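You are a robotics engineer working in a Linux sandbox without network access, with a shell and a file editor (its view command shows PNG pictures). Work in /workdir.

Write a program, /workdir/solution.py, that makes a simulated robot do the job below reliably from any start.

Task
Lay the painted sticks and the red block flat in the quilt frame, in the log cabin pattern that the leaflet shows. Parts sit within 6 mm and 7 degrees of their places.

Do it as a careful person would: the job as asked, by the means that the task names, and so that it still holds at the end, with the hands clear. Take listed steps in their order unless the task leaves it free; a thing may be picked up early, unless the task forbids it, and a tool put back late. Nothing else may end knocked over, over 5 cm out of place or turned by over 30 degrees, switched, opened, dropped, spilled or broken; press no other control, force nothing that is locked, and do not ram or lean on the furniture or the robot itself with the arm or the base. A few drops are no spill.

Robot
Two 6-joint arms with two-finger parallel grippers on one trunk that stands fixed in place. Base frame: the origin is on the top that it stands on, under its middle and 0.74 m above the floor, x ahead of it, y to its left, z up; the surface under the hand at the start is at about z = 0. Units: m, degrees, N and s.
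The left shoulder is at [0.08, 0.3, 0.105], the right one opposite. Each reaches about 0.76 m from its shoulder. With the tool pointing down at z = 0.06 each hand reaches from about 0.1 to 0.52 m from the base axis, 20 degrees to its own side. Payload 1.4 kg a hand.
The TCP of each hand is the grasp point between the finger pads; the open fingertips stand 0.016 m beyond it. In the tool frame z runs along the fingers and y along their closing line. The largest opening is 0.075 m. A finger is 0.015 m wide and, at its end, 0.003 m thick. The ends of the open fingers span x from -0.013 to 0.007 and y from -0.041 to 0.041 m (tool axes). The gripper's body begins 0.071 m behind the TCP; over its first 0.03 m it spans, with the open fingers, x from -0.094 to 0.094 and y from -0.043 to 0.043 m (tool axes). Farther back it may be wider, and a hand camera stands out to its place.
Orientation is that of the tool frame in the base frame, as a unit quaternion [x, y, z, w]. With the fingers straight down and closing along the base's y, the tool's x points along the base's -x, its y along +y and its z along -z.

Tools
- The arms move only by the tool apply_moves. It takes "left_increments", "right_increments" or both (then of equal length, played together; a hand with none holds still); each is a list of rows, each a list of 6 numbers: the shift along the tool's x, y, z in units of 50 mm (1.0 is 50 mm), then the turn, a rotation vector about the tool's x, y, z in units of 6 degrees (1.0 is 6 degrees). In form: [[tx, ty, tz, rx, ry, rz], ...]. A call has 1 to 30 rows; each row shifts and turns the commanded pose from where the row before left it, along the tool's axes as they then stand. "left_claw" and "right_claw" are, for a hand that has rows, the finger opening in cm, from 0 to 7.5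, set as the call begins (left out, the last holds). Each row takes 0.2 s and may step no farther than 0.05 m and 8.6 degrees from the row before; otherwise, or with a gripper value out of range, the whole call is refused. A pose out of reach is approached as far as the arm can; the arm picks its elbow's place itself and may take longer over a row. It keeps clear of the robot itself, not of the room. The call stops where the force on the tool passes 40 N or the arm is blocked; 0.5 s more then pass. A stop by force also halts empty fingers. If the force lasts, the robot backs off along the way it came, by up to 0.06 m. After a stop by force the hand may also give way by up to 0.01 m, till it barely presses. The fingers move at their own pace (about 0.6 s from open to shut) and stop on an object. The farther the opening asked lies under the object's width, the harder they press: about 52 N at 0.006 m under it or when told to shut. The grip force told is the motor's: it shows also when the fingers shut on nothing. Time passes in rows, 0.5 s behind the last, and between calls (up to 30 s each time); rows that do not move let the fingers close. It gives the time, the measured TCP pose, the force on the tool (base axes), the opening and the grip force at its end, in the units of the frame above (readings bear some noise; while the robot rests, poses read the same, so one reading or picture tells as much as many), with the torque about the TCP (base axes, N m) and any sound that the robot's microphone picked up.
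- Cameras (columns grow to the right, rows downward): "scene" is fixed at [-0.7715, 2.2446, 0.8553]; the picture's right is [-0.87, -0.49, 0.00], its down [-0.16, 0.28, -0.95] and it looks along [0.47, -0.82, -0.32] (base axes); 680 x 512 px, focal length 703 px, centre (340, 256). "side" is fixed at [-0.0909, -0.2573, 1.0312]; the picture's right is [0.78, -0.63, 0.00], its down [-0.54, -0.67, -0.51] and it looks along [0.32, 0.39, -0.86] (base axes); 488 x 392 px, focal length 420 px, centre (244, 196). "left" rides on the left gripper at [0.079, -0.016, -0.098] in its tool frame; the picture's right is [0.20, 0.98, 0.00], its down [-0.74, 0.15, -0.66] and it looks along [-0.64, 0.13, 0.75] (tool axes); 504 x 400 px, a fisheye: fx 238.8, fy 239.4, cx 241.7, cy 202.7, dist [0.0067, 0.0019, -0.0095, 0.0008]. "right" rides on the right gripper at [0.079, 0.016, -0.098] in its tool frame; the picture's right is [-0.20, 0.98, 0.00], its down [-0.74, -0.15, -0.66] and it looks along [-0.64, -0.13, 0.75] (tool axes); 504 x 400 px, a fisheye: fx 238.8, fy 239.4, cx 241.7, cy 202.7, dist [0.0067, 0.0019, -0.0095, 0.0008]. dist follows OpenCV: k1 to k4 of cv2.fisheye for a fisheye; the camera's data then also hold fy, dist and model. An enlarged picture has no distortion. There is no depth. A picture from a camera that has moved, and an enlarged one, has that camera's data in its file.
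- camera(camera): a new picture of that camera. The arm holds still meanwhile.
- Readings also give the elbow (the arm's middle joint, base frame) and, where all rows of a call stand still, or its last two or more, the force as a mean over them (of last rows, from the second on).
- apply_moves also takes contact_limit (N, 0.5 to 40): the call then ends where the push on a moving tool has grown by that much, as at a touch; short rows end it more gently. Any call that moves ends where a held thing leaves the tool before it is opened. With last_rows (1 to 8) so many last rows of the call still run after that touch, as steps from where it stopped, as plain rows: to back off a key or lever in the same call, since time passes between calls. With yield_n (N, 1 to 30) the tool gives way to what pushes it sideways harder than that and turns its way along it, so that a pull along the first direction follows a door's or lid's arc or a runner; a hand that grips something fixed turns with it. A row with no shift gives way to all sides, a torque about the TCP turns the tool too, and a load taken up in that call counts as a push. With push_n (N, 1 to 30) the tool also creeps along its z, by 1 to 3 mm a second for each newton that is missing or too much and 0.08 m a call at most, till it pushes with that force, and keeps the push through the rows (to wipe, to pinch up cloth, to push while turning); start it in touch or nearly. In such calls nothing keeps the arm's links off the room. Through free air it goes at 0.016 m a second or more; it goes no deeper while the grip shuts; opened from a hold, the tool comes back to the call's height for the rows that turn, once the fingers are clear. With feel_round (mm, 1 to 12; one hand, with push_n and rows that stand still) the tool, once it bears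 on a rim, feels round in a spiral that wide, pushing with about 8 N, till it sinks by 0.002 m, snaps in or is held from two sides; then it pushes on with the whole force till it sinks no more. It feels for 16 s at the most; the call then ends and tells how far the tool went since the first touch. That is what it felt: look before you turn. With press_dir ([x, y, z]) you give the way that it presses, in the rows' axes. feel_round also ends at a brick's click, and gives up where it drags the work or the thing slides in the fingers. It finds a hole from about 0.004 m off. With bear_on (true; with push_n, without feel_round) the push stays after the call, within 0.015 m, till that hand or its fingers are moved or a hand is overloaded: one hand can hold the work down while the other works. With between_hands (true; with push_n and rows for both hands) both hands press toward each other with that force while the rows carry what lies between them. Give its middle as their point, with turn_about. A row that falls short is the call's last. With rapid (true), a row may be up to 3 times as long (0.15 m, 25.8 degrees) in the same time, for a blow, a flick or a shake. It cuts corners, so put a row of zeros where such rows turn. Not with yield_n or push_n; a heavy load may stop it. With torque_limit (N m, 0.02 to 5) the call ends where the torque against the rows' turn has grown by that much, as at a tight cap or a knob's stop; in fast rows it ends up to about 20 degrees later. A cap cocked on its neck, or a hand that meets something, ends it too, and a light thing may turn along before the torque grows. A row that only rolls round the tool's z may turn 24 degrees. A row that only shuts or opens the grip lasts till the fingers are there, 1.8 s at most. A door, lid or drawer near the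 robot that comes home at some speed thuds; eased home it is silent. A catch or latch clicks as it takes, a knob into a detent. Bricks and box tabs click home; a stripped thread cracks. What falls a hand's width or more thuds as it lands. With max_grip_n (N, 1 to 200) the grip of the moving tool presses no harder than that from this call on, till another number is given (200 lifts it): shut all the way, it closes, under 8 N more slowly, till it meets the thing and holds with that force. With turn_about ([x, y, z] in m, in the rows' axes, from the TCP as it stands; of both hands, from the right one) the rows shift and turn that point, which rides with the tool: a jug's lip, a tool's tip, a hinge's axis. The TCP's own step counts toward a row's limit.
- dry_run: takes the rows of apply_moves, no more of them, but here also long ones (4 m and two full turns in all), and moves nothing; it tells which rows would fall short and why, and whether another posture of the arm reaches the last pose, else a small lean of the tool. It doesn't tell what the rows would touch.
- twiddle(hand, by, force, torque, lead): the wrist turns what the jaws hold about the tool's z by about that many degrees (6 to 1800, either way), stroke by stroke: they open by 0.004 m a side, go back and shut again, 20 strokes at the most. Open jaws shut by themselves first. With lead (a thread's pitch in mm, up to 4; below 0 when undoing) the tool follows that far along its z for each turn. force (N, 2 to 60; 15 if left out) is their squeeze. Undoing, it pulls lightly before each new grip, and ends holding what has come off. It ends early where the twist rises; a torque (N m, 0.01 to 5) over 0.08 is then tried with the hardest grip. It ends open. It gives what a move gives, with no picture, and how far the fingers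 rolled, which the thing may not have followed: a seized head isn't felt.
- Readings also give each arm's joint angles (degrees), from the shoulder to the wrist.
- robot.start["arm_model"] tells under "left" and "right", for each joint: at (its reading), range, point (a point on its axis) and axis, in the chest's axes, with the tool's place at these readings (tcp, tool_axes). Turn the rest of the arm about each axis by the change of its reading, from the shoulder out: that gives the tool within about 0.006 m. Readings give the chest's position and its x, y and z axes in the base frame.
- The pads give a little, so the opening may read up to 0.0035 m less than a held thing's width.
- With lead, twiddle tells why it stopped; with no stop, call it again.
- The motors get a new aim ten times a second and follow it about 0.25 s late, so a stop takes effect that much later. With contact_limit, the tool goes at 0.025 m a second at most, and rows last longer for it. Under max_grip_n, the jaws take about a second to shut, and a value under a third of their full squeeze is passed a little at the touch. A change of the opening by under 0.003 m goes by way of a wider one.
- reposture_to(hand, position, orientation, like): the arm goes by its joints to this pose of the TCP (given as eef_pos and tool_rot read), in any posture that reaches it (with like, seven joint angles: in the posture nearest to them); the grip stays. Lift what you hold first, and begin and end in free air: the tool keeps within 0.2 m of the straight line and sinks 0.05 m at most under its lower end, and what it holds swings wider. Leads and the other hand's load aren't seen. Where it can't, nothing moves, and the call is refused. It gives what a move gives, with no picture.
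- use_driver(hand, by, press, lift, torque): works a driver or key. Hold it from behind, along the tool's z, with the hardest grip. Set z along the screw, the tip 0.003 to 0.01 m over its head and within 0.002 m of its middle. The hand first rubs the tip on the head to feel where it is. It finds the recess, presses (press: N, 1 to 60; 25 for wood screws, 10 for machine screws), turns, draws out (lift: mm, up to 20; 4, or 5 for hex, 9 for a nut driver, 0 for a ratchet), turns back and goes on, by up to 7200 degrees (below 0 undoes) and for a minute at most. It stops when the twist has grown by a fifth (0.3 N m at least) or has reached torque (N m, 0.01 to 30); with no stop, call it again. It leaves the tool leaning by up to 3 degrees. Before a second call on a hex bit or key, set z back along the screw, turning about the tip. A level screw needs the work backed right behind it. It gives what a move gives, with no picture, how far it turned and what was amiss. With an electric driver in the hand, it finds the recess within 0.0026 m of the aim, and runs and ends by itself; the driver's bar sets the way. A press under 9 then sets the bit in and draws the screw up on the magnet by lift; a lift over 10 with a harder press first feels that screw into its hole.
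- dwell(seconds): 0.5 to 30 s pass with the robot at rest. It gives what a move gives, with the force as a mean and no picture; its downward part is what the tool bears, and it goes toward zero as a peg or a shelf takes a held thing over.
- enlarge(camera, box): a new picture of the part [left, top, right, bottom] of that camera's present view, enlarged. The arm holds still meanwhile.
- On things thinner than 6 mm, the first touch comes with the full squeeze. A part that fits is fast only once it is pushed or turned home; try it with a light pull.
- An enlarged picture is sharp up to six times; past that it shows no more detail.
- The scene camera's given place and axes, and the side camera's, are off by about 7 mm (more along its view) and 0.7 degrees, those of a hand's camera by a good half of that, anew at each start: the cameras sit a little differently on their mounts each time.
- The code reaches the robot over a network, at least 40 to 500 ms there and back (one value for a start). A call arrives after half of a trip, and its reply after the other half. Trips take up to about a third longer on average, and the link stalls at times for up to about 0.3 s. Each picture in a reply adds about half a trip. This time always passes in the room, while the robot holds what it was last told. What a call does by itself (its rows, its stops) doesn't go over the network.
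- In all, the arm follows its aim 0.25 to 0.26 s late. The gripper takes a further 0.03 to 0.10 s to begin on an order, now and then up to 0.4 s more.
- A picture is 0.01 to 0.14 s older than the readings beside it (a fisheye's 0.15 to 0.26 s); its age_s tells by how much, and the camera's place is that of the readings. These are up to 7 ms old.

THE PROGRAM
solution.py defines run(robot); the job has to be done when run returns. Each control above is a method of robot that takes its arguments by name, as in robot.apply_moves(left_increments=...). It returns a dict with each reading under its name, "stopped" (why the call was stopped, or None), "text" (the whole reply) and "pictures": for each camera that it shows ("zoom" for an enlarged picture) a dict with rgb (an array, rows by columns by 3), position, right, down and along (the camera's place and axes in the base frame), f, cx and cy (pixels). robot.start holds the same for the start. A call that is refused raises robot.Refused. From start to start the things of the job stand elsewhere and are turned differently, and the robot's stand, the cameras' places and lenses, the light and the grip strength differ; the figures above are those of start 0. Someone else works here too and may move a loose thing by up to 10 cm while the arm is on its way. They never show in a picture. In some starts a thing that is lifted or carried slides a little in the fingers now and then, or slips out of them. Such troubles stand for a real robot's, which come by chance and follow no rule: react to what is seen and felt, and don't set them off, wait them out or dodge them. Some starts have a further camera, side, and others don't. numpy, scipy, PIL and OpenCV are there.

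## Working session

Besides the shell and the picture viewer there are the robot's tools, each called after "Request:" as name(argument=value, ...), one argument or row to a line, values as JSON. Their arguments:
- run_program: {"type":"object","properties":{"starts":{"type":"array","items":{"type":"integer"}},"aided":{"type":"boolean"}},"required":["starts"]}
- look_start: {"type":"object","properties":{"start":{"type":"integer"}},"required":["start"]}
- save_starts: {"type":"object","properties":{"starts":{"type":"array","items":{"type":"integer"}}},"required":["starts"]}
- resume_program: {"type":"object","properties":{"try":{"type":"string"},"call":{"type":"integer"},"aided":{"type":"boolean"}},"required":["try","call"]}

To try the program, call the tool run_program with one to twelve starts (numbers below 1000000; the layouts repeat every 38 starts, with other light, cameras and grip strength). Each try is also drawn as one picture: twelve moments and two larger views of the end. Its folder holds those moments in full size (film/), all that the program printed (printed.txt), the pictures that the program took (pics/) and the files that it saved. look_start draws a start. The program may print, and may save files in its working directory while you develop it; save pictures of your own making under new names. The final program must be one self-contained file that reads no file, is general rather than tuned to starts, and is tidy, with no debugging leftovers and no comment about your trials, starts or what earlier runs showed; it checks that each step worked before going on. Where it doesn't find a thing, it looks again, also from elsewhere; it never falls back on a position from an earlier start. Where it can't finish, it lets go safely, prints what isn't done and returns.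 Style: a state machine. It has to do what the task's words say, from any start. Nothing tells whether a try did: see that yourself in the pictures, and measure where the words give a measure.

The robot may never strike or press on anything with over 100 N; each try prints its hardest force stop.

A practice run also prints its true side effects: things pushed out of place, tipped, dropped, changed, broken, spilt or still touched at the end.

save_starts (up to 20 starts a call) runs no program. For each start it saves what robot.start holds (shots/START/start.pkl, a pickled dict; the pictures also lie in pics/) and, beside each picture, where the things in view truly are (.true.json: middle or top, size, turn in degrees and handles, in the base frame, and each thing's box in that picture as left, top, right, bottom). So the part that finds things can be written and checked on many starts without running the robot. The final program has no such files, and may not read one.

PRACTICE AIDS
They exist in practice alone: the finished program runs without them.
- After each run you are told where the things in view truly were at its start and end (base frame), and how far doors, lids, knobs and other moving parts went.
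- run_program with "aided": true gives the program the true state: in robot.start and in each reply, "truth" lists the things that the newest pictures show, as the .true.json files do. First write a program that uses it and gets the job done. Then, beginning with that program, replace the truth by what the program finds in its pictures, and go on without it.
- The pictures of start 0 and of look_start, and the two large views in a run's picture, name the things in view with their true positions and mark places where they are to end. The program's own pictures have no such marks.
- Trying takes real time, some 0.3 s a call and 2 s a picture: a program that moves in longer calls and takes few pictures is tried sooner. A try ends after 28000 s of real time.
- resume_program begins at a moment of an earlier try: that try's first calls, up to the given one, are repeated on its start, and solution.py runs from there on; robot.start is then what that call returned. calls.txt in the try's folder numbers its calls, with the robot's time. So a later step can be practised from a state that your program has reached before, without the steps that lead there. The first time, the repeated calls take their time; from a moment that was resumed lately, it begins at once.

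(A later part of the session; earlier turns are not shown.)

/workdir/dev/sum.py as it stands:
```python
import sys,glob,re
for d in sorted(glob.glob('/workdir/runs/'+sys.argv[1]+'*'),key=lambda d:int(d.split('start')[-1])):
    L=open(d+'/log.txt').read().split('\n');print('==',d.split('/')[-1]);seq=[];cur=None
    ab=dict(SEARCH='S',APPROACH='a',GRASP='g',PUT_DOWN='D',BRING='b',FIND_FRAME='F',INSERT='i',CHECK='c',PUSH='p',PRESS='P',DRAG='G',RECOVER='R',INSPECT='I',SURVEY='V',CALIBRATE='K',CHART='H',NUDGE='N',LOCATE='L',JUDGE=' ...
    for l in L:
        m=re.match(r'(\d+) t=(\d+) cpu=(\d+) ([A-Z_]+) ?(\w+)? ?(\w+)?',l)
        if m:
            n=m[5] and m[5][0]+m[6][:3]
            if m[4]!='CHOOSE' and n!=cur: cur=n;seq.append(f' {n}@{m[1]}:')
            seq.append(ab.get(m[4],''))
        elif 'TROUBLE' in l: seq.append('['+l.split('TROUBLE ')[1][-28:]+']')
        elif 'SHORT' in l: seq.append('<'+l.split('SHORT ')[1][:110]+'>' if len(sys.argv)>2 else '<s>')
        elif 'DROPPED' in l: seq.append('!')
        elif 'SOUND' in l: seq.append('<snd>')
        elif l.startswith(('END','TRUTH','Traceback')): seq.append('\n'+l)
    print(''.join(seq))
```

Request:
run_program(
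  starts=[76,45,47,50,52,54,55,56,57,58,59,60],
  aided=true,
)

```text
start 76: the program ran to its end; ended at 2338 s after 1471 calls; force stops 0; side effects: none; picture: runs/027_start76/film.png
truly, at the start (base frame, m): quilt frame middle [0.278, 0.299, 0.01], turned 15.0 degrees; red block middle [0.662, 0.561, 0.009], turned -133.0 degrees; short yellow stick middle [0.645, 0.752, 0.009], turned 139.0 degrees; long yellow stick middle [0.462, 0.353, 0.009], turned 122.0 degrees; short teal stick middle [0.152, -0.077, 0.009], turned 176.0 degrees; long teal stick middle [0.494, 0.282, 0.009], turned 160.0 degrees; short pink stick middle [0.281, 0.514, 0.014], turned 106.0 degrees; long pink stick middle [0.114, 0.531, 0.009], turned 40.0 degrees; short purple stick middle [0.239, -0.082, 0.014], turned 33.0 degrees; long purple stick middle [0.367, -0.149, 0.009], turned -176.0 degrees; short beige stick middle [0.507, 0.845, 0.009], turned -14.0 degrees; long beige stick middle [0.441, 0.529, 0.014], turned -33.0 degrees; short blue stick middle [0.122, 0.043, 0.009], turned -106.0 degrees; long blue stick middle [0.41, -0.07, 0.014], turned 0.0 degrees; short white stick middle [0.29, 0.685, 0.014], turned 0.0 degrees; long white stick middle [0.277, 0.619, 0.014], turned 175.0 degrees
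truly, at the end (base frame, m): quilt frame middle [0.278, 0.299, 0.01], turned 15.0 degrees; red block middle [0.681, 0.57, 0.009], turned -147.0 degrees; short yellow stick middle [0.285, 0.271, 0.02], turned -165.0 degrees; long yellow stick middle [0.309, 0.296, 0.02], turned 105.0 degrees; short teal stick middle [0.281, 0.33, 0.02], turned -165.0 degrees; long teal stick middle [0.25, 0.293, 0.02], turned 105.0 degrees; short pink stick middle [0.288, 0.254, 0.02], turned 15.0 degrees; long pink stick middle [0.325, 0.304, 0.02], turned 105.0 degrees; short purple stick middle [0.276, 0.346, 0.02], turned 15.0 degrees; long purple stick middle [0.233, 0.287, 0.02], turned 105.0 degrees; short beige stick middle [0.295, 0.237, 0.02], turned 15.0 degrees; long beige stick middle [0.343, 0.307, 0.02], turned -75.0 degrees; short blue stick middle [0.272, 0.363, 0.02], turned 15.0 degrees; long blue stick middle [0.216, 0.284, 0.02], turned -75.0 degrees; short white stick middle [0.298, 0.22, 0.02], turned 15.0 degrees; long white stick middle [0.359, 0.312, 0.02], turned 105.0 degrees
short black stick: it did not go down
short black stick: it did not go down
short black stick: it did not go down
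short beige stick: it is not where it was thought
long purple stick: it is no longer in the fingers
long pink stick: it is no longer in the fingers
red block: no hand can get at it
red block: no hand can get at it
red block: no hand can get at it
red block: no hand can get at it
red block: no hand can get at it
red block: no hand can get at it
red block: it is not where it was thought
red block: no hand can get at it
red block: no hand can get at it
red block: it is not where it was thought

start 45: the program ran to its end; ended at 2467 s after 1513 calls; force stops 0; side effects: none; picture: runs/027_start45/film.png
truly, at the start (base frame, m): quilt frame middle [0.33, -0.121, 0.01], turned -95.0 degrees; red block middle [0.606, 0.2, 0.009], turned -41.0 degrees; short yellow stick middle [0.114, 0.026, 0.009], turned 31.0 degrees; long yellow stick middle [0.603, 0.297, 0.009], turned 118.0 degrees; short teal stick middle [0.176, -0.355, 0.009], turned -88.0 degrees; long teal stick middle [0.446, -0.32, 0.014], turned 0.0 degrees; short pink stick middle [0.392, 0.388, 0.009], turned -6.0 degrees; long pink stick middle [0.308, 0.029, 0.009], turned -6.0 degrees; short purple stick middle [0.263, -0.47, 0.014], turned 0.0 degrees; long purple stick middle [0.333, -0.327, 0.014], turned 0.0 degrees; short beige stick middle [0.258, 0.176, 0.014], turned 71.0 degrees; long beige stick middle [0.419, 0.135, 0.014], turned 0.0 degrees; short blue stick middle [0.281, -0.37, 0.014], turned 0.0 degrees; long blue stick middle [0.41, -0.47, 0.014], turned 0.0 degrees; short white stick middle [0.29, 0.285, 0.014], turned 0.0 degrees; long white stick middle [0.495, -0.057, 0.009], turned -101.0 degrees
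truly, at the end (base frame, m): quilt frame middle [0.33, -0.123, 0.01], turned -95.0 degrees; red block middle [0.331, -0.124, 0.02], turned -94.0 degrees; short yellow stick middle [0.326, -0.152, 0.02], turned 175.0 degrees; long yellow stick middle [0.358, -0.132, 0.02], turned 85.0 degrees; short teal stick middle [0.34, -0.095, 0.02], turned 175.0 degrees; long teal stick middle [0.302, -0.119, 0.02], turned 85.0 degrees; short pink stick middle [0.324, -0.169, 0.02], turned -5.0 degrees; long pink stick middle [0.375, -0.138, 0.02], turned 85.0 degrees; short purple stick middle [0.342, -0.078, 0.02], turned -5.0 degrees; long purple stick middle [0.284, -0.118, 0.02], turned 85.0 degrees; short beige stick middle [0.325, -0.187, 0.02], turned -5.0 degrees; long beige stick middle [0.393, -0.137, 0.02], turned -95.0 degrees; short blue stick middle [0.345, -0.06, 0.02], turned -5.0 degrees; long blue stick middle [0.266, -0.117, 0.02], turned 85.0 degrees; short white stick middle [0.323, -0.204, 0.02], turned -5.0 degrees; long white stick middle [0.411, -0.14, 0.02], turned -95.0 degrees
long black stick: it is no longer in the fingers
long black stick: it does not go down
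long black stick: it does not go down
short black stick: it is no longer in the fingers
short black stick: it is no longer in the fingers
short black stick: the fingers came down on something
short black stick: the fingers came down on something
short black stick: it is no longer in the fingers
long beige stick: it did not go down
red block: it is no longer in the fingers
All parts lie in the frame.

start 47: the program ran to its end; ended at 2635 s after 1425 calls; force stops 0; side effects: none; picture: runs/027_start47/film.png
truly, at the start (base frame, m): quilt frame middle [0.313, 0.086, 0.01], turned -88.0 degrees; red block middle [0.397, 0.475, 0.014], turned 88.0 degrees; short yellow stick middle [0.197, 0.226, 0.009], turned -16.0 degrees; long yellow stick middle [0.45, 0.461, 0.014], turned 75.0 degrees; short teal stick middle [0.23, -0.122, 0.014], turned -95.0 degrees; long teal stick middle [0.479, 0.01, 0.009], turned -16.0 degrees; short pink stick middle [0.232, 0.303, 0.014], turned 90.0 degrees; long pink stick middle [0.263, 0.624, 0.009], turned 56.0 degrees; short purple stick middle [0.071, -0.056, 0.009], turned 85.0 degrees; long purple stick middle [0.399, -0.122, 0.014], turned 24.0 degrees; short beige stick middle [0.272, 0.435, 0.014], turned 0.0 degrees; long beige stick middle [0.388, 0.302, 0.014], turned 152.0 degrees; short blue stick middle [0.295, -0.192, 0.014], turned -171.0 degrees; long blue stick middle [0.411, -0.293, 0.014], turned 0.0 degrees; short white stick middle [0.29, 0.485, 0.014], turned 0.0 degrees; long white stick middle [0.377, 0.378, 0.014], turned -177.0 degrees
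truly, at the end (base frame, m): quilt frame middle [0.313, 0.086, 0.01], turned -88.0 degrees; red block middle [0.312, 0.085, 0.02], turned 92.0 degrees; short yellow stick middle [0.313, 0.057, 0.02], turned -178.0 degrees; long yellow stick middle [0.343, 0.077, 0.02], turned -88.0 degrees; short teal stick middle [0.32, 0.115, 0.02], turned -179.0 degrees; long teal stick middle [0.285, 0.086, 0.02], turned -88.0 degrees; short pink stick middle [0.313, 0.04, 0.02], turned 2.0 degrees; long pink stick middle [0.36, 0.078, 0.02], turned -88.0 degrees; short purple stick middle [0.319, 0.133, 0.02], turned -178.0 degrees; long purple stick middle [0.267, 0.084, 0.02], turned 92.0 degrees; short beige stick middle [0.316, 0.022, 0.02], turned -178.0 degrees; long beige stick middle [0.378, 0.08, 0.02], turned 92.0 degrees; short blue stick middle [0.32, 0.15, 0.02], turned -178.0 degrees; long blue stick middle [0.249, 0.083, 0.02], turned 92.0 degrees; short white stick middle [0.317, 0.004, 0.02], turned 2.0 degrees; long white stick middle [0.395, 0.08, 0.02], turned 92.0 degrees
short black stick: it did not go down
short black stick: it did not go down
short black stick: it did not go down
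long white stick: it did not go down
short white stick: it did not go down
long blue stick: it is no longer in the fingers
long beige stick: it did not go down
short beige stick: it did not go down
short beige stick: it did not go down
short beige stick: it did not go down
short beige stick: it is no longer in the fingers
short teal stick: it is no longer in the fingers
short yellow stick: the left arm was stopped: stopped in row 19 (left hand): the held thing left the tool; the commanded pose is now the measured one
All parts lie in the frame.

start 50: the program ran to its end; ended at 2139 s after 1279 calls; force stops 0; side effects: none; picture: runs/027_start50/film.png
truly, at the start (base frame, m): quilt frame middle [0.278, 0.277, 0.01], turned 4.0 degrees; red block middle [0.399, 0.637, 0.014], turned -160.0 degrees; short yellow stick middle [0.118, 0.381, 0.009], turned 57.0 degrees; long yellow stick middle [0.32, 0.684, 0.014], turned -133.0 degrees; short teal stick middle [0.119, 0.142, 0.009], turned -160.0 degrees; long teal stick middle [0.52, 0.028, 0.009], turned -92.0 degrees; short pink stick middle [0.601, 0.591, 0.009], turned -51.0 degrees; long pink stick middle [0.668, 0.711, 0.009], turned 91.0 degrees; short purple stick middle [0.269, -0.041, 0.014], turned 93.0 degrees; long purple stick middle [0.428, 0.03, 0.014], turned 0.0 degrees; short beige stick middle [0.272, 0.635, 0.014], turned 0.0 degrees; long beige stick middle [0.419, 0.535, 0.014], turned 0.0 degrees; short blue stick middle [0.144, -0.077, 0.009], turned 96.0 degrees; long blue stick middle [0.41, -0.07, 0.014], turned 0.0 degrees; short white stick middle [0.118, 0.549, 0.009], turned 102.0 degrees; long white stick middle [0.453, 0.638, 0.014], turned -86.0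 degrees
truly, at the end (base frame, m): quilt frame middle [0.278, 0.277, 0.01], turned 3.0 degrees; red block middle [0.399, 0.637, 0.014], turned -160.0 degrees; short yellow stick middle [0.118, 0.381, 0.009], turned 57.0 degrees; long yellow stick middle [0.32, 0.684, 0.014], turned -133.0 degrees; short teal stick middle [0.11, 0.142, 0.009], turned -157.0 degrees; long teal stick middle [0.443, -0.097, 0.009], turned -96.0 degrees; short pink stick middle [0.281, 0.231, 0.02], turned 3.0 degrees; long pink stick middle [0.325, 0.27, 0.02], turned -87.0 degrees; short purple stick middle [0.285, 0.323, 0.02], turned -177.0 degrees; long purple stick middle [0.232, 0.274, 0.02], turned -87.0 degrees; short beige stick middle [0.28, 0.213, 0.02], turned 3.0 degrees; long beige stick middle [0.342, 0.272, 0.02], turned -87.0 degrees; short blue stick middle [0.284, 0.342, 0.02], turned -177.0 degrees; long blue stick middle [0.214, 0.274, 0.02], turned -87.0 degrees; short white stick middle [0.283, 0.196, 0.02], turned 3.0 degrees; long white stick middle [0.36, 0.273, 0.02], turned 93.0 degrees
survey: the frame shows in too few pictures
short white stick: it did not go down
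short white stick: the left arm was stopped: stopped in row 10 (left hand): the held thing left the tool; the commanded pose is now the measured one
short white stick: the left arm was stopped: stopped in row 17 (left hand): the held thing left the tool; the commanded pose is now the measured one
short white stick: it is not where it was thought
long teal stick: the fingers came down on something
long teal stick: no hand can get at it
long teal stick: no hand can get at it
long teal stick: the fingers came down on something
long teal stick: no hand can get at it

start 52: the program ran to its end; ended at 2276 s after 1381 calls; force stops 1, the hardest at 40 N; side effects: none; picture: runs/027_start52/film.png
truly, at the start (base frame, m): quilt frame middle [0.313, 0.083, 0.01], turned -95.0 degrees; red block middle [0.379, 0.38, 0.014], turned 18.0 degrees; short yellow stick middle [0.146, 0.271, 0.009], turned -61.0 degrees; long yellow stick middle [0.384, 0.232, 0.009], turned -171.0 degrees; short teal stick middle [0.331, -0.18, 0.014], turned 166.0 degrees; long teal stick middle [0.48, -0.105, 0.014], turned -76.0 degrees; short pink stick middle [0.455, 0.492, 0.014], turned 177.0 degrees; long pink stick middle [0.554, 0.55, 0.009], turned -92.0 degrees; short purple stick middle [0.273, -0.374, 0.009], turned -139.0 degrees; long purple stick middle [0.525, -0.213, 0.009], turned 90.0 degrees; short beige stick middle [0.247, 0.409, 0.014], turned -95.0 degrees; long beige stick middle [0.485, 0.154, 0.009], turned -124.0 degrees; short blue stick middle [0.089, -0.096, 0.009], turned 116.0 degrees; long blue stick middle [0.41, -0.27, 0.014], turned 0.0 degrees; short white stick middle [0.29, 0.485, 0.014], turned 0.0 degrees; long white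 stick middle [0.313, 0.539, 0.009], turned -180.0 degrees
truly, at the end (base frame, m): quilt frame middle [0.313, 0.083, 0.01], turned -95.0 degrees; red block middle [0.311, 0.083, 0.02], turned -5.0 degrees; short yellow stick middle [0.31, 0.054, 0.02], turned 175.0 degrees; long yellow stick middle [0.341, 0.07, 0.02], turned 85.0 degrees; short teal stick middle [0.325, 0.111, 0.02], turned 175.0 degrees; long teal stick middle [0.284, 0.085, 0.02], turned -95.0 degrees; short pink stick middle [0.307, 0.037, 0.02], turned 175.0 degrees; long pink stick middle [0.358, 0.069, 0.02], turned 85.0 degrees; short purple stick middle [0.326, 0.129, 0.02], turned 175.0 degrees; long purple stick middle [0.267, 0.086, 0.02], turned -95.0 degrees; short beige stick middle [0.307, 0.019, 0.02], turned 175.0 degrees; long beige stick middle [0.376, 0.069, 0.02], turned 85.0 degrees; short blue stick middle [0.326, 0.146, 0.02], turned -5.0 degrees; long blue stick middle [0.249, 0.089, 0.02], turned 85.0 degrees; short white stick middle [0.307, 0.002, 0.02], turned -5.0 degrees; long white stick middle [0.394, 0.067, 0.02], turned 85.0 degrees
long white stick: the left arm has no free way
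long blue stick: it did not go down
long blue stick: it did not go down
long blue stick: it did not go down
long purple stick: no hand can get at it
long yellow stick: the fingers shut to 17 mm, which is not its width
long yellow stick: the left arm was stopped: stopped in row 1 (left hand): the force on the tool passed its limit at 40 N (the readings are from after the stop); the commanded pose is now the measured one
All parts lie in the frame.

start 54: the program ran to its end; ended at 1864 s after 1212 calls; force stops 0; side effects: none; picture: runs/027_start54/film.png
truly, at the start (base frame, m): quilt frame middle [0.292, 0.163, 0.01], turned 176.0 degrees; red block middle [0.476, 0.601, 0.009], turned 65.0 degrees; short yellow stick middle [0.142, 0.465, 0.009], turned 157.0 degrees; long yellow stick middle [0.523, 0.509, 0.009], turned 88.0 degrees; short teal stick middle [0.238, -0.256, 0.014], turned -25.0 degrees; long teal stick middle [0.446, -0.07, 0.014], turned 0.0 degrees; short pink stick middle [0.473, 0.207, 0.009], turned -104.0 degrees; long pink stick middle [0.261, 0.325, 0.014], turned 1.0 degrees; short purple stick middle [0.409, -0.342, 0.009], turned -22.0 degrees; long purple stick middle [0.428, -0.12, 0.014], turned 0.0 degrees; short beige stick middle [0.271, 0.525, 0.014], turned 145.0 degrees; long beige stick middle [0.419, 0.385, 0.014], turned 0.0 degrees; short blue stick middle [0.283, 0.02, 0.009], turned 179.0 degrees; long blue stick middle [0.41, -0.22, 0.014], turned 0.0 degrees; short white stick middle [0.385, 0.689, 0.009], turned 173.0 degrees; long white stick middle [0.386, 0.488, 0.014], turned 86.0 degrees
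truly, at the end (base frame, m): quilt frame middle [0.292, 0.163, 0.01], turned 176.0 degrees; red block middle [0.29, 0.163, 0.02], turned -5.0 degrees; short yellow stick middle [0.288, 0.134, 0.02], turned 176.0 degrees; long yellow stick middle [0.32, 0.154, 0.02], turned -94.0 degrees; short teal stick middle [0.301, 0.191, 0.02], turned 176.0 degrees; long teal stick middle [0.263, 0.164, 0.02], turned 86.0 degrees; short pink stick middle [0.29, 0.117, 0.02], turned -4.0 degrees; long pink stick middle [0.338, 0.15, 0.02], turned -94.0 degrees; short purple stick middle [0.303, 0.209, 0.02], turned -4.0 degrees; long purple stick middle [0.246, 0.166, 0.02], turned 86.0 degrees; short beige stick middle [0.288, 0.099, 0.02], turned 176.0 degrees; long beige stick middle [0.355, 0.15, 0.02], turned -94.0 degrees; short blue stick middle [0.306, 0.226, 0.02], turned 176.0 degrees; long blue stick middle [0.228, 0.167, 0.02], turned 86.0 degrees; short white stick middle [0.286, 0.082, 0.02], turned 176.0 degrees; long white stick middle [0.373, 0.149, 0.02], turned 86.0 degrees
long black stick: it did not go down
long black stick: it did not go down
long black stick: it did not go down
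long white stick: it did not go down
short beige stick: it did not go down
long yellow stick: no hand can get at it
All parts lie in the frame.

start 55: the program ran to its end; ended at 2607 s after 1430 calls; force stops 0; side effects: none; picture: runs/027_start55/film.png
truly, at the start (base frame, m): quilt frame middle [0.238, 0.2, 0.01], turned 7.0 degrees; red block middle [0.246, 0.689, 0.009], turned 118.0 degrees; short yellow stick middle [0.471, 0.4, 0.014], turned -18.0 degrees; long yellow stick middle [0.25, 0.52, 0.014], turned -82.0 degrees; short teal stick middle [0.343, -0.283, 0.009], turned 8.0 degrees; long teal stick middle [0.418, 0.02, 0.014], turned 2.0 degrees; short pink stick middle [0.536, 0.644, 0.009], turned 8.0 degrees; long pink stick middle [0.411, 0.719, 0.009], turned 3.0 degrees; short purple stick middle [0.24, -0.184, 0.014], turned -74.0 degrees; long purple stick middle [0.428, -0.07, 0.014], turned 0.0 degrees; short beige stick middle [0.284, 0.411, 0.014], turned -121.0 degrees; long beige stick middle [0.47, 0.207, 0.009], turned 52.0 degrees; short blue stick middle [0.117, -0.116, 0.009], turned 134.0 degrees; long blue stick middle [0.367, -0.203, 0.014], turned -166.0 degrees; short white stick middle [0.14, 0.501, 0.009], turned 69.0 degrees; long white stick middle [0.401, 0.485, 0.014], turned 0.0 degrees
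truly, at the end (base frame, m): quilt frame middle [0.238, 0.2, 0.01], turned 7.0 degrees; red block middle [0.236, 0.197, 0.02], turned -83.0 degrees; short yellow stick middle [0.239, 0.171, 0.02], turned 7.0 degrees; long yellow stick middle [0.268, 0.193, 0.02], turned 97.0 degrees; short teal stick middle [0.245, 0.229, 0.02], turned 7.0 degrees; long teal stick middle [0.209, 0.195, 0.02], turned 97.0 degrees; short pink stick middle [0.244, 0.154, 0.02], turned 7.0 degrees; long pink stick middle [0.285, 0.195, 0.02], turned -83.0 degrees; short purple stick middle [0.242, 0.247, 0.02], turned 7.0 degrees; long purple stick middle [0.192, 0.193, 0.02], turned 97.0 degrees; short beige stick middle [0.245, 0.136, 0.02], turned -173.0 degrees; long beige stick middle [0.302, 0.199, 0.02], turned -83.0 degrees; short blue stick middle [0.24, 0.264, 0.02], turned -173.0 degrees; long blue stick middle [0.174, 0.192, 0.02], turned -83.0 degrees; short white stick middle [0.247, 0.118, 0.02], turned 7.0 degrees; long white stick middle [0.32, 0.2, 0.02], turned -83.0 degrees
long black stick: it did not go down
short black stick: it did not go down
short black stick: it did not go down
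short black stick: it did not go down
short black stick: it is no longer in the fingers
short black stick: it is no longer in the fingers
long beige stick: it is no longer in the fingers
long beige stick: it is no longer in the fingers
long beige stick: it did not go down
long beige stick: it did not go down
short beige stick: the frame does not show below it
All parts lie in the frame.

start 56: the program ran to its end; ended at 1838 s after 1194 calls; force stops 0; side effects: none; picture: runs/027_start56/film.png
truly, at the start (base frame, m): quilt frame middle [0.327, 0.287, 0.01], turned -90.0 degrees; red block middle [0.271, 0.477, 0.014], turned 136.0 degrees; short yellow stick middle [0.37, 0.506, 0.014], turned -156.0 degrees; long yellow stick middle [0.431, 0.548, 0.014], turned -49.0 degrees; short teal stick middle [0.153, -0.011, 0.009], turned 165.0 degrees; long teal stick middle [0.528, 0.021, 0.009], turned 75.0 degrees; short pink stick middle [0.167, 0.32, 0.009], turned 1.0 degrees; long pink stick middle [0.533, 0.827, 0.009], turned -159.0 degrees; short purple stick middle [0.306, -0.087, 0.014], turned -33.0 degrees; long purple stick middle [0.428, 0.03, 0.014], turned 0.0 degrees; short beige stick middle [0.306, 0.64, 0.014], turned 2.0 degrees; long beige stick middle [0.597, 0.656, 0.009], turned 69.0 degrees; short blue stick middle [0.15, 0.186, 0.009], turned -68.0 degrees; long blue stick middle [0.452, -0.148, 0.009], turned -180.0 degrees; short white stick middle [0.29, 0.685, 0.014], turned 0.0 degrees; long white stick middle [0.117, 0.452, 0.009], turned -56.0 degrees
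truly, at the end (base frame, m): quilt frame middle [0.327, 0.287, 0.01], turned -90.0 degrees; red block middle [0.271, 0.477, 0.014], turned 136.0 degrees; short yellow stick middle [0.37, 0.506, 0.014], turned -156.0 degrees; long yellow stick middle [0.431, 0.548, 0.014], turned -49.0 degrees; short teal stick middle [0.153, -0.011, 0.009], turned 165.0 degrees; long teal stick middle [0.528, 0.021, 0.009], turned 75.0 degrees; short pink stick middle [0.327, 0.24, 0.02], turned 180.0 degrees; long pink stick middle [0.373, 0.28, 0.02], turned 90.0 degrees; short purple stick middle [0.337, 0.334, 0.02], turned 0.0 degrees; long purple stick middle [0.28, 0.289, 0.02], turned 90.0 degrees; short beige stick middle [0.306, 0.64, 0.014], turned 2.0 degrees; long beige stick middle [0.391, 0.278, 0.02], turned 90.0 degrees; short blue stick middle [0.336, 0.351, 0.02], turned 0.0 degrees; long blue stick middle [0.263, 0.288, 0.02], turned -90.0 degrees; short white stick middle [0.327, 0.206, 0.02], turned 0.0 degrees; long white stick middle [0.408, 0.278, 0.02], turned 90.0 degrees
long beige stick: it did not go down
long beige stick: it did not go down
long beige stick: it did not go down
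long pink stick: it did not go down
long teal stick: the fingers came down on something
long teal stick: the fingers came down on something
long teal stick: the fingers came down on something
long teal stick: the fingers came down on something
long teal stick: the fingers came down on something
long teal stick: the fingers came down on something

start 57: the program ran to its end; ended at 1775 s after 1122 calls; force stops 0; side effects: none; picture: runs/027_start57/film.png
truly, at the start (base frame, m): quilt frame middle [0.314, 0.267, 0.01], turned -176.0 degrees; red block middle [0.477, 0.311, 0.009], turned -107.0 degrees; short yellow stick middle [0.308, 0.458, 0.014], turned -157.0 degrees; long yellow stick middle [0.407, 0.613, 0.014], turned -162.0 degrees; short teal stick middle [0.219, 0.109, 0.009], turned -1.0 degrees; long teal stick middle [0.481, 0.156, 0.009], turned 5.0 degrees; short pink stick middle [0.589, 0.628, 0.009], turned 45.0 degrees; long pink stick middle [0.149, 0.441, 0.009], turned 109.0 degrees; short purple stick middle [0.274, -0.17, 0.014], turned -2.0 degrees; long purple stick middle [0.428, -0.037, 0.014], turned -2.0 degrees; short beige stick middle [0.308, 0.717, 0.009], turned -3.0 degrees; long beige stick middle [0.419, 0.485, 0.014], turned 0.0 degrees; short blue stick middle [0.281, -0.032, 0.014], turned -2.0 degrees; long blue stick middle [0.407, -0.136, 0.014], turned -2.0 degrees; short white stick middle [0.282, 0.566, 0.014], turned 104.0 degrees; long white stick middle [0.401, 0.535, 0.014], turned 0.0 degrees
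truly, at the end (base frame, m): quilt frame middle [0.314, 0.267, 0.01], turned -176.0 degrees; red block middle [0.313, 0.265, 0.02], turned 95.0 degrees; short yellow stick middle [0.315, 0.238, 0.02], turned -176.0 degrees; long yellow stick middle [0.343, 0.258, 0.02], turned 94.0 degrees; short teal stick middle [0.322, 0.296, 0.02], turned 4.0 degrees; long teal stick middle [0.285, 0.266, 0.02], turned -86.0 degrees; short pink stick middle [0.317, 0.22, 0.02], turned 4.0 degrees; long pink stick middle [0.361, 0.26, 0.02], turned -86.0 degrees; short purple stick middle [0.318, 0.313, 0.02], turned -176.0 degrees; long purple stick middle [0.268, 0.263, 0.02], turned -86.0 degrees; short beige stick middle [0.318, 0.203, 0.02], turned 4.0 degrees; long beige stick middle [0.378, 0.262, 0.02], turned -86.0 degrees; short blue stick middle [0.319, 0.331, 0.02], turned 4.0 degrees; long blue stick middle [0.25, 0.261, 0.02], turned 94.0 degrees; short white stick middle [0.321, 0.185, 0.02], turned -176.0 degrees; long white stick middle [0.396, 0.264, 0.02], turned -86.0 degrees
short white stick: it is no longer in the fingers
long blue stick: it is no longer in the fingers
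short purple stick: it is no longer in the fingers
All parts lie in the frame.

start 58: the program ran to its end; ended at 1778 s after 1150 calls; force stops 0; side effects: none; picture: runs/027_start58/film.png
truly, at the start (base frame, m): quilt frame middle [0.311, 0.247, 0.01], turned -95.0 degrees; red block middle [0.381, 0.426, 0.014], turned -30.0 degrees; short yellow stick middle [0.331, 0.651, 0.014], turned 135.0 degrees; long yellow stick middle [0.59, 0.584, 0.009], turned -161.0 degrees; short teal stick middle [0.136, 0.098, 0.009], turned -70.0 degrees; long teal stick middle [0.481, 0.158, 0.009], turned -35.0 degrees; short pink stick middle [0.477, 0.35, 0.009], turned -15.0 degrees; long pink stick middle [0.245, 0.64, 0.014], turned -16.0 degrees; short purple stick middle [0.122, 0.0, 0.009], turned 79.0 degrees; long purple stick middle [0.439, -0.032, 0.014], turned -1.0 degrees; short beige stick middle [0.332, 0.815, 0.009], turned 28.0 degrees; long beige stick middle [0.519, 0.725, 0.009], turned -179.0 degrees; short blue stick middle [0.292, -0.031, 0.014], turned -1.0 degrees; long blue stick middle [0.42, -0.132, 0.014], turned -1.0 degrees; short white stick middle [0.109, 0.478, 0.009], turned 126.0 degrees; long white stick middle [0.418, 0.569, 0.014], turned -160.0 degrees
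truly, at the end (base frame, m): quilt frame middle [0.311, 0.247, 0.01], turned -95.0 degrees; red block middle [0.312, 0.247, 0.02], turned -6.0 degrees; short yellow stick middle [0.307, 0.218, 0.02], turned 175.0 degrees; long yellow stick middle [0.339, 0.235, 0.02], turned 85.0 degrees; short teal stick middle [0.323, 0.275, 0.02], turned -5.0 degrees; long teal stick middle [0.282, 0.249, 0.02], turned 85.0 degrees; short pink stick middle [0.306, 0.201, 0.02], turned -5.0 degrees; long pink stick middle [0.357, 0.235, 0.02], turned 85.0 degrees; short purple stick middle [0.324, 0.292, 0.02], turned 175.0 degrees; long purple stick middle [0.265, 0.251, 0.02], turned -95.0 degrees; short beige stick middle [0.307, 0.183, 0.02], turned -5.0 degrees; long beige stick middle [0.374, 0.232, 0.02], turned 85.0 degrees; short blue stick middle [0.326, 0.31, 0.02], turned -5.0 degrees; long blue stick middle [0.247, 0.251, 0.02], turned 85.0 degrees; short white stick middle [0.304, 0.165, 0.02], turned -5.0 degrees; long white stick middle [0.392, 0.232, 0.02], turned 85.0 degrees
short beige stick: the fingers came down on something
long pink stick: it did not go down
All parts lie in the frame.

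start 59: the program ran to its end; ended at 2346 s after 1430 calls; force stops 0; side effects: none; picture: runs/027_start59/film.png
truly, at the start (base frame, m): quilt frame middle [0.315, 0.173, 0.01], turned -89.0 degrees; red block middle [0.484, 0.171, 0.009], turned 52.0 degrees; short yellow stick middle [0.139, 0.354, 0.009], turned 146.0 degrees; long yellow stick middle [0.321, 0.583, 0.014], turned -153.0 degrees; short teal stick middle [0.36, 0.007, 0.014], turned 173.0 degrees; long teal stick middle [0.252, -0.002, 0.014], turned 137.0 degrees; short pink stick middle [0.306, 0.383, 0.014], turned -166.0 degrees; long pink stick middle [0.648, 0.564, 0.009], turned 107.0 degrees; short purple stick middle [0.175, -0.214, 0.009], turned -77.0 degrees; long purple stick middle [0.428, -0.07, 0.014], turned 0.0 degrees; short beige stick middle [0.272, 0.535, 0.014], turned 0.0 degrees; long beige stick middle [0.419, 0.435, 0.014], turned 0.0 degrees; short blue stick middle [0.311, -0.218, 0.014], turned -1.0 degrees; long blue stick middle [0.49, -0.336, 0.009], turned 34.0 degrees; short white stick middle [0.27, 0.722, 0.009], turned -42.0 degrees; long white stick middle [0.401, 0.485, 0.014], turned 0.0 degrees
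truly, at the end (base frame, m): quilt frame middle [0.315, 0.173, 0.01], turned -90.0 degrees; red block middle [0.316, 0.175, 0.02], turned -89.0 degrees; short yellow stick middle [0.313, 0.144, 0.02], turned 1.0 degrees; long yellow stick middle [0.344, 0.163, 0.02], turned 90.0 degrees; short teal stick middle [0.325, 0.202, 0.02], turned -180.0 degrees; long teal stick middle [0.286, 0.174, 0.02], turned 90.0 degrees; short pink stick middle [0.314, 0.127, 0.02], turned -179.0 degrees; long pink stick middle [0.361, 0.164, 0.02], turned 90.0 degrees; short purple stick middle [0.322, 0.22, 0.02], turned 0.0 degrees; long purple stick middle [0.268, 0.172, 0.02], turned 90.0 degrees; short beige stick middle [0.314, 0.109, 0.02], turned 0.0 degrees; long beige stick middle [0.379, 0.165, 0.02], turned -90.0 degrees; short blue stick middle [0.324, 0.237, 0.02], turned 0.0 degrees; long blue stick middle [0.251, 0.173, 0.02], turned 90.0 degrees; short white stick middle [0.315, 0.092, 0.02], turned 0.0 degrees; long white stick middle [0.397, 0.164, 0.02], turned -90.0 degrees
short white stick: it is no longer in the fingers
short white stick: it is no longer in the fingers
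short blue stick: it is no longer in the fingers
short blue stick: it is no longer in the fingers
long beige stick: it is no longer in the fingers
long beige stick: it came down on something
long beige stick: it did not go down
long beige stick: it did not go down
long beige stick: it came down on something
long beige stick: it is no longer in the fingers
red block: it is no longer in the fingers
All parts lie in the frame.

start 60: the program ran to its end; ended at 2090 s after 1245 calls; force stops 0; side effects: none; picture: runs/027_start60/film.png
truly, at the start (base frame, m): quilt frame middle [0.302, 0.223, 0.01], turned -88.0 degrees; red block middle [0.098, 0.454, 0.009], turned -51.0 degrees; short yellow stick middle [0.301, 0.494, 0.014], turned 159.0 degrees; long yellow stick middle [0.523, 0.518, 0.009], turned 80.0 degrees; short teal stick middle [0.323, 0.068, 0.014], turned -13.0 degrees; long teal stick middle [0.244, 0.062, 0.014], turned 179.0 degrees; short pink stick middle [0.218, 0.481, 0.014], turned 61.0 degrees; long pink stick middle [0.378, 0.475, 0.014], turned -62.0 degrees; short purple stick middle [0.252, -0.231, 0.009], turned 44.0 degrees; long purple stick middle [0.484, 0.036, 0.014], turned 80.0 degrees; short beige stick middle [0.147, 0.203, 0.009], turned -83.0 degrees; long beige stick middle [0.63, 0.581, 0.009], turned -3.0 degrees; short blue stick middle [0.108, 0.069, 0.009], turned 110.0 degrees; long blue stick middle [0.41, -0.12, 0.014], turned 0.0 degrees; short white stick middle [0.312, 0.631, 0.014], turned 161.0 degrees; long white stick middle [0.269, 0.748, 0.009], turned 8.0 degrees
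truly, at the end (base frame, m): quilt frame middle [0.302, 0.223, 0.01], turned -88.0 degrees; red block middle [0.3, 0.221, 0.02], turned -88.0 degrees; short yellow stick middle [0.301, 0.194, 0.02], turned -178.0 degrees; long yellow stick middle [0.331, 0.215, 0.02], turned -88.0 degrees; short teal stick middle [0.31, 0.252, 0.02], turned 2.0 degrees; long teal stick middle [0.273, 0.221, 0.02], turned 92.0 degrees; short pink stick middle [0.302, 0.177, 0.02], turned 2.0 degrees; long pink stick middle [0.348, 0.218, 0.02], turned 92.0 degrees; short purple stick middle [0.31, 0.27, 0.02], turned 2.0 degrees; long purple stick middle [0.255, 0.22, 0.02], turned -88.0 degrees; short beige stick middle [0.303, 0.159, 0.02], turned -178.0 degrees; long beige stick middle [0.366, 0.216, 0.02], turned -88.0 degrees; short blue stick middle [0.309, 0.287, 0.02], turned -178.0 degrees; long blue stick middle [0.238, 0.22, 0.02], turned 92.0 degrees; short white stick middle [0.304, 0.142, 0.02], turned -178.0 degrees; long white stick middle [0.384, 0.217, 0.02], turned -88.0 degrees
short blue stick: it did not go down
short blue stick: it did not go down
short blue stick: it did not go down
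short beige stick: it did not go down
long yellow stick: the fingers shut to 21 mm, which is not its width
long yellow stick: the fingers shut to 21 mm, which is not its width
long yellow stick: the fingers shut to 22 mm, which is not its width
All parts lie in the frame.
```

```bash
cd /workdir; python dev/sum.py 027 | sed -E 's/ [a-z]{4}@[0-9]+:(agD)?agbicpc\b//g' | cut -c1-420; wc -l src/*.py
```

```text
== 027_start45
VKH lbla@116:agbi![ is no longer in the fingers]RLP[it does not go down]RLP[it does not go down]RLagDagbicpc sbla@282:agb![ is no longer in the fingers]RLagDagb<snd>![ is no longer in the fingers]RLGLag[ngers came down on something]RLag[ngers came down on something]RagDagb<snd>![ is no longer in the fingers]RLagDagbicpcpc lbei@834:agbi[it did not go down]Rbicpc stea@1206:Gagbicpc lyel@1272:aagbicpc rblo@1391:agDag![ 
END 1512 2466.8 laid 17 troubles 10
TRUTH n 15 worst mm/deg/tilt [2.5 1.  0. ]
== 027_start47
VKH sbla@173:agbi[it did not go down]Rbi[it did not go down]Rbi[it did not go down]RDagbicpc lwhi@311:agbi[it did not go down]Rbicpc swhi@384:agbi[it did not go down]Rbicpc lblu@456:agbi![ is no longer in the fingers]RLagDagbicpc lbei@620:agbi[it did not go down]Rbicpc sbei@694:agbi[it did not go down]Rbi[it did not go down]Rbi[it did not go down]RD![ is no longer in the fingers]RLagbicpc stea@1102:agb<snd>![ is no l
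END 1424 2634.1 laid 17 troubles 13
TRUTH n 15 worst mm/deg/tilt [ 1.7  1.  90. ]
== 027_start50
VK[me shows in too few pictures]RVKH swhi@360:agbi[it did not go down]RbiDagb[pose is now the measured one]RLagb[pose is now the measured one]RL[ is not where it was thought]RSagbicpc lpur@740:agbicPcPcpc lpin@856:GGGGagDagbicpc ltea@1082:aaGag[ngers came down on something]RaaGG[no hand can get at it]RG[no hand can get at it]RLag[ngers came down on something]RLG[no hand can get at it]RLaaG
END 1278 2138.0 laid 12 troubles 10
TRUTH n 15 worst mm/deg/tilt [420.  54.  90.]
== 027_start52
VKH lwhi@215:agD[the left arm has no free way]Rbicpc lblu@315:agbi[it did not go down]Rbi[it did not go down]Rbi[it did not go down]RDagbicpc lpur@603:GaGG[no hand can get at it]RGGGGGGagbicpc lyel@1064:aag[7 mm, which is not its width]Raag[pose is now the measured one]RaGGagDagbicpc rblo@1321:agbicPcI
END 1380 2275.7 laid 17 troubles 7
TRUTH n 15 worst mm/deg/tilt [2. 0. 0.]
== 027_start54
VKH lbla@118:agbi[it did not go down]Rbi[it did not go down]Rbi[it did not go down]RDagbicpc lwhi@313:agbi[it did not go down]Rbicpc sbei@592:agbi[it did not go down]Rbicpc lyel@985:G[no hand can get at it]RGGGagDagbicpc rblo@1155:agbicPcI
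END 1211 1863.5 laid 17 troubles 6
TRUTH n 15 worst mm/deg/tilt [2. 1. 0.]
== 027_start55
VKH lbla@119:agbi[it did not go down]Rbicpc sbla@194:agbi[it did not go down]Rbi[it did not go down]Rbi[it did not go down]RDagbi![ is no longer in the fingers]RLag![ is no longer in the fingers]RLagDagbicpcFc lbei@656:ag![ is no longer in the fingers]RLag![ is no longer in the fingers]RLagbi[it did not go down]Rbi[it did not go down]Rbicpc sbei@828:agbi[frame does not show below it]Rbicpc spin@1073:agbicpcpc rblo@13
END 1429 2606.2 laid 17 troubles 11
TRUTH n 15 worst mm/deg/tilt [ 3.6  0.  90. ]
== 027_start56
VKH sbla@172:aagbicpc lblu@329:GagDagbicpc lbei@475:agDagbi[it did not go down]Rbi[it did not go down]Rbi[it did not go down]RDagbicpc sbei@641:Sc lpin@742:GagDagbicagbi[it did not go down]Rbicpc ltea@977:aaag[ngers came down on something]Raaag[ngers came down on something]Raag[ngers came down on something]RLaag[ngers came down on something]Raaag[ngers came down on something]Rag[ngers came down on something]R
END 1193 1837.4 laid 12 troubles 10
TRUTH n 15 worst mm/deg/tilt [417.6  44.    0. ]
== 027_start57
VKH swhi@266:ag![ is no longer in the fingers]RLagbicpc lblu@351:agb<snd>![ is no longer in the fingers]RLagDagbicpc lpur@604:agbicPcpc spur@662:agb![ is no longer in the fingers]RLagDagbicpc rblo@1067:agbicPcI
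END 1121 1774.4 laid 17 troubles 3
TRUTH n 15 worst mm/deg/tilt [ 2.2  1.  90. ]
== 027_start58
VKH swhi@271:aSagbicpc lbei@459:SLagDagbicpc sbei@595:ag[ngers came down on something]Ragbicpc lpin@763:agbi[it did not go down]Rbicpc rblo@1090:agbicPcI
END 1149 1778.1 laid 17 troubles 2
TRUTH n 15 worst mm/deg/tilt [1.6 1.  0. ]
== 027_start59
VKH swhi@266:agb![ is no longer in the fingers]RLag![ is no longer in the fingers]RLagDagbicpc sblu@470:agDagbi![ is no longer in the fingers]RLagDagb![ is no longer in the fingers]RLagDagbicpc lbei@683:ag![ is no longer in the fingers]RLagD[it came down on something]Rbi[it did not go down]Rbi[it did not go down]RD[it came down on something]Rbi![ is no longer in the fingers]RLPcpc lpin@1002:GagDagbicpc rblo@1366:agbi
END 1429 2346.1 laid 17 troubles 11
TRUTH n 15 worst mm/deg/tilt [  2.2   1.  180. ]
== 027_start60
VKH lwhi@216:Sagbicpc sblu@397:agbi[it did not go down]Rbi[it did not go down]Rbi[it did not go down]RDagbicpc sbei@581:agbi[it did not go down]RbDagbicpc lyel@999:ag[1 mm, which is not its width]Rag[1 mm, which is not its width]Rag[2 mm, which is not its width]RLagDagbicpc rblo@1189:agbicPcI
END 1244 2089.2 laid 17 troubles 7
TRUTH n 15 worst mm/deg/tilt [2.8 0.  0. ]
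== 027_start76
VKH sbla@175:agbi[it did not go down]Rbi[it did not go down]Rbi[it did not go down]RDagbicpc sbei@554:SL[ is not where it was thought]RSGGagDagbicpc lpur@742:agDagbi![ is no longer in the fingers]RLPcpc lpin@887:agbi![ is no longer in the fingers]RLagDagbicpc syel@1192:GGGGagDagbicpc rblo@1335:G[no hand can get at it]RG[no hand can get at it]RG[no hand can get at it]RLGLGLG[no hand can get at it]RGG[no hand can get a
END 1470 2337.7 laid 16 troubles 16
TRUTH n 15 worst mm/deg/tilt [485.8  18.    0. ]
    10 src/p00_head.py
    89 src/p10_geometry.py
    85 src/p20_kinematics.py
   120 src/p30_things.py
   268 src/p40_vision.py
   172 src/p50_calibration.py
   157 src/p60_arm.py
   154 src/p70_world.py
   194 src/p75_scout.py
   318 src/p80_planning.py
   485 src/p90_job.py
  2052 total
```

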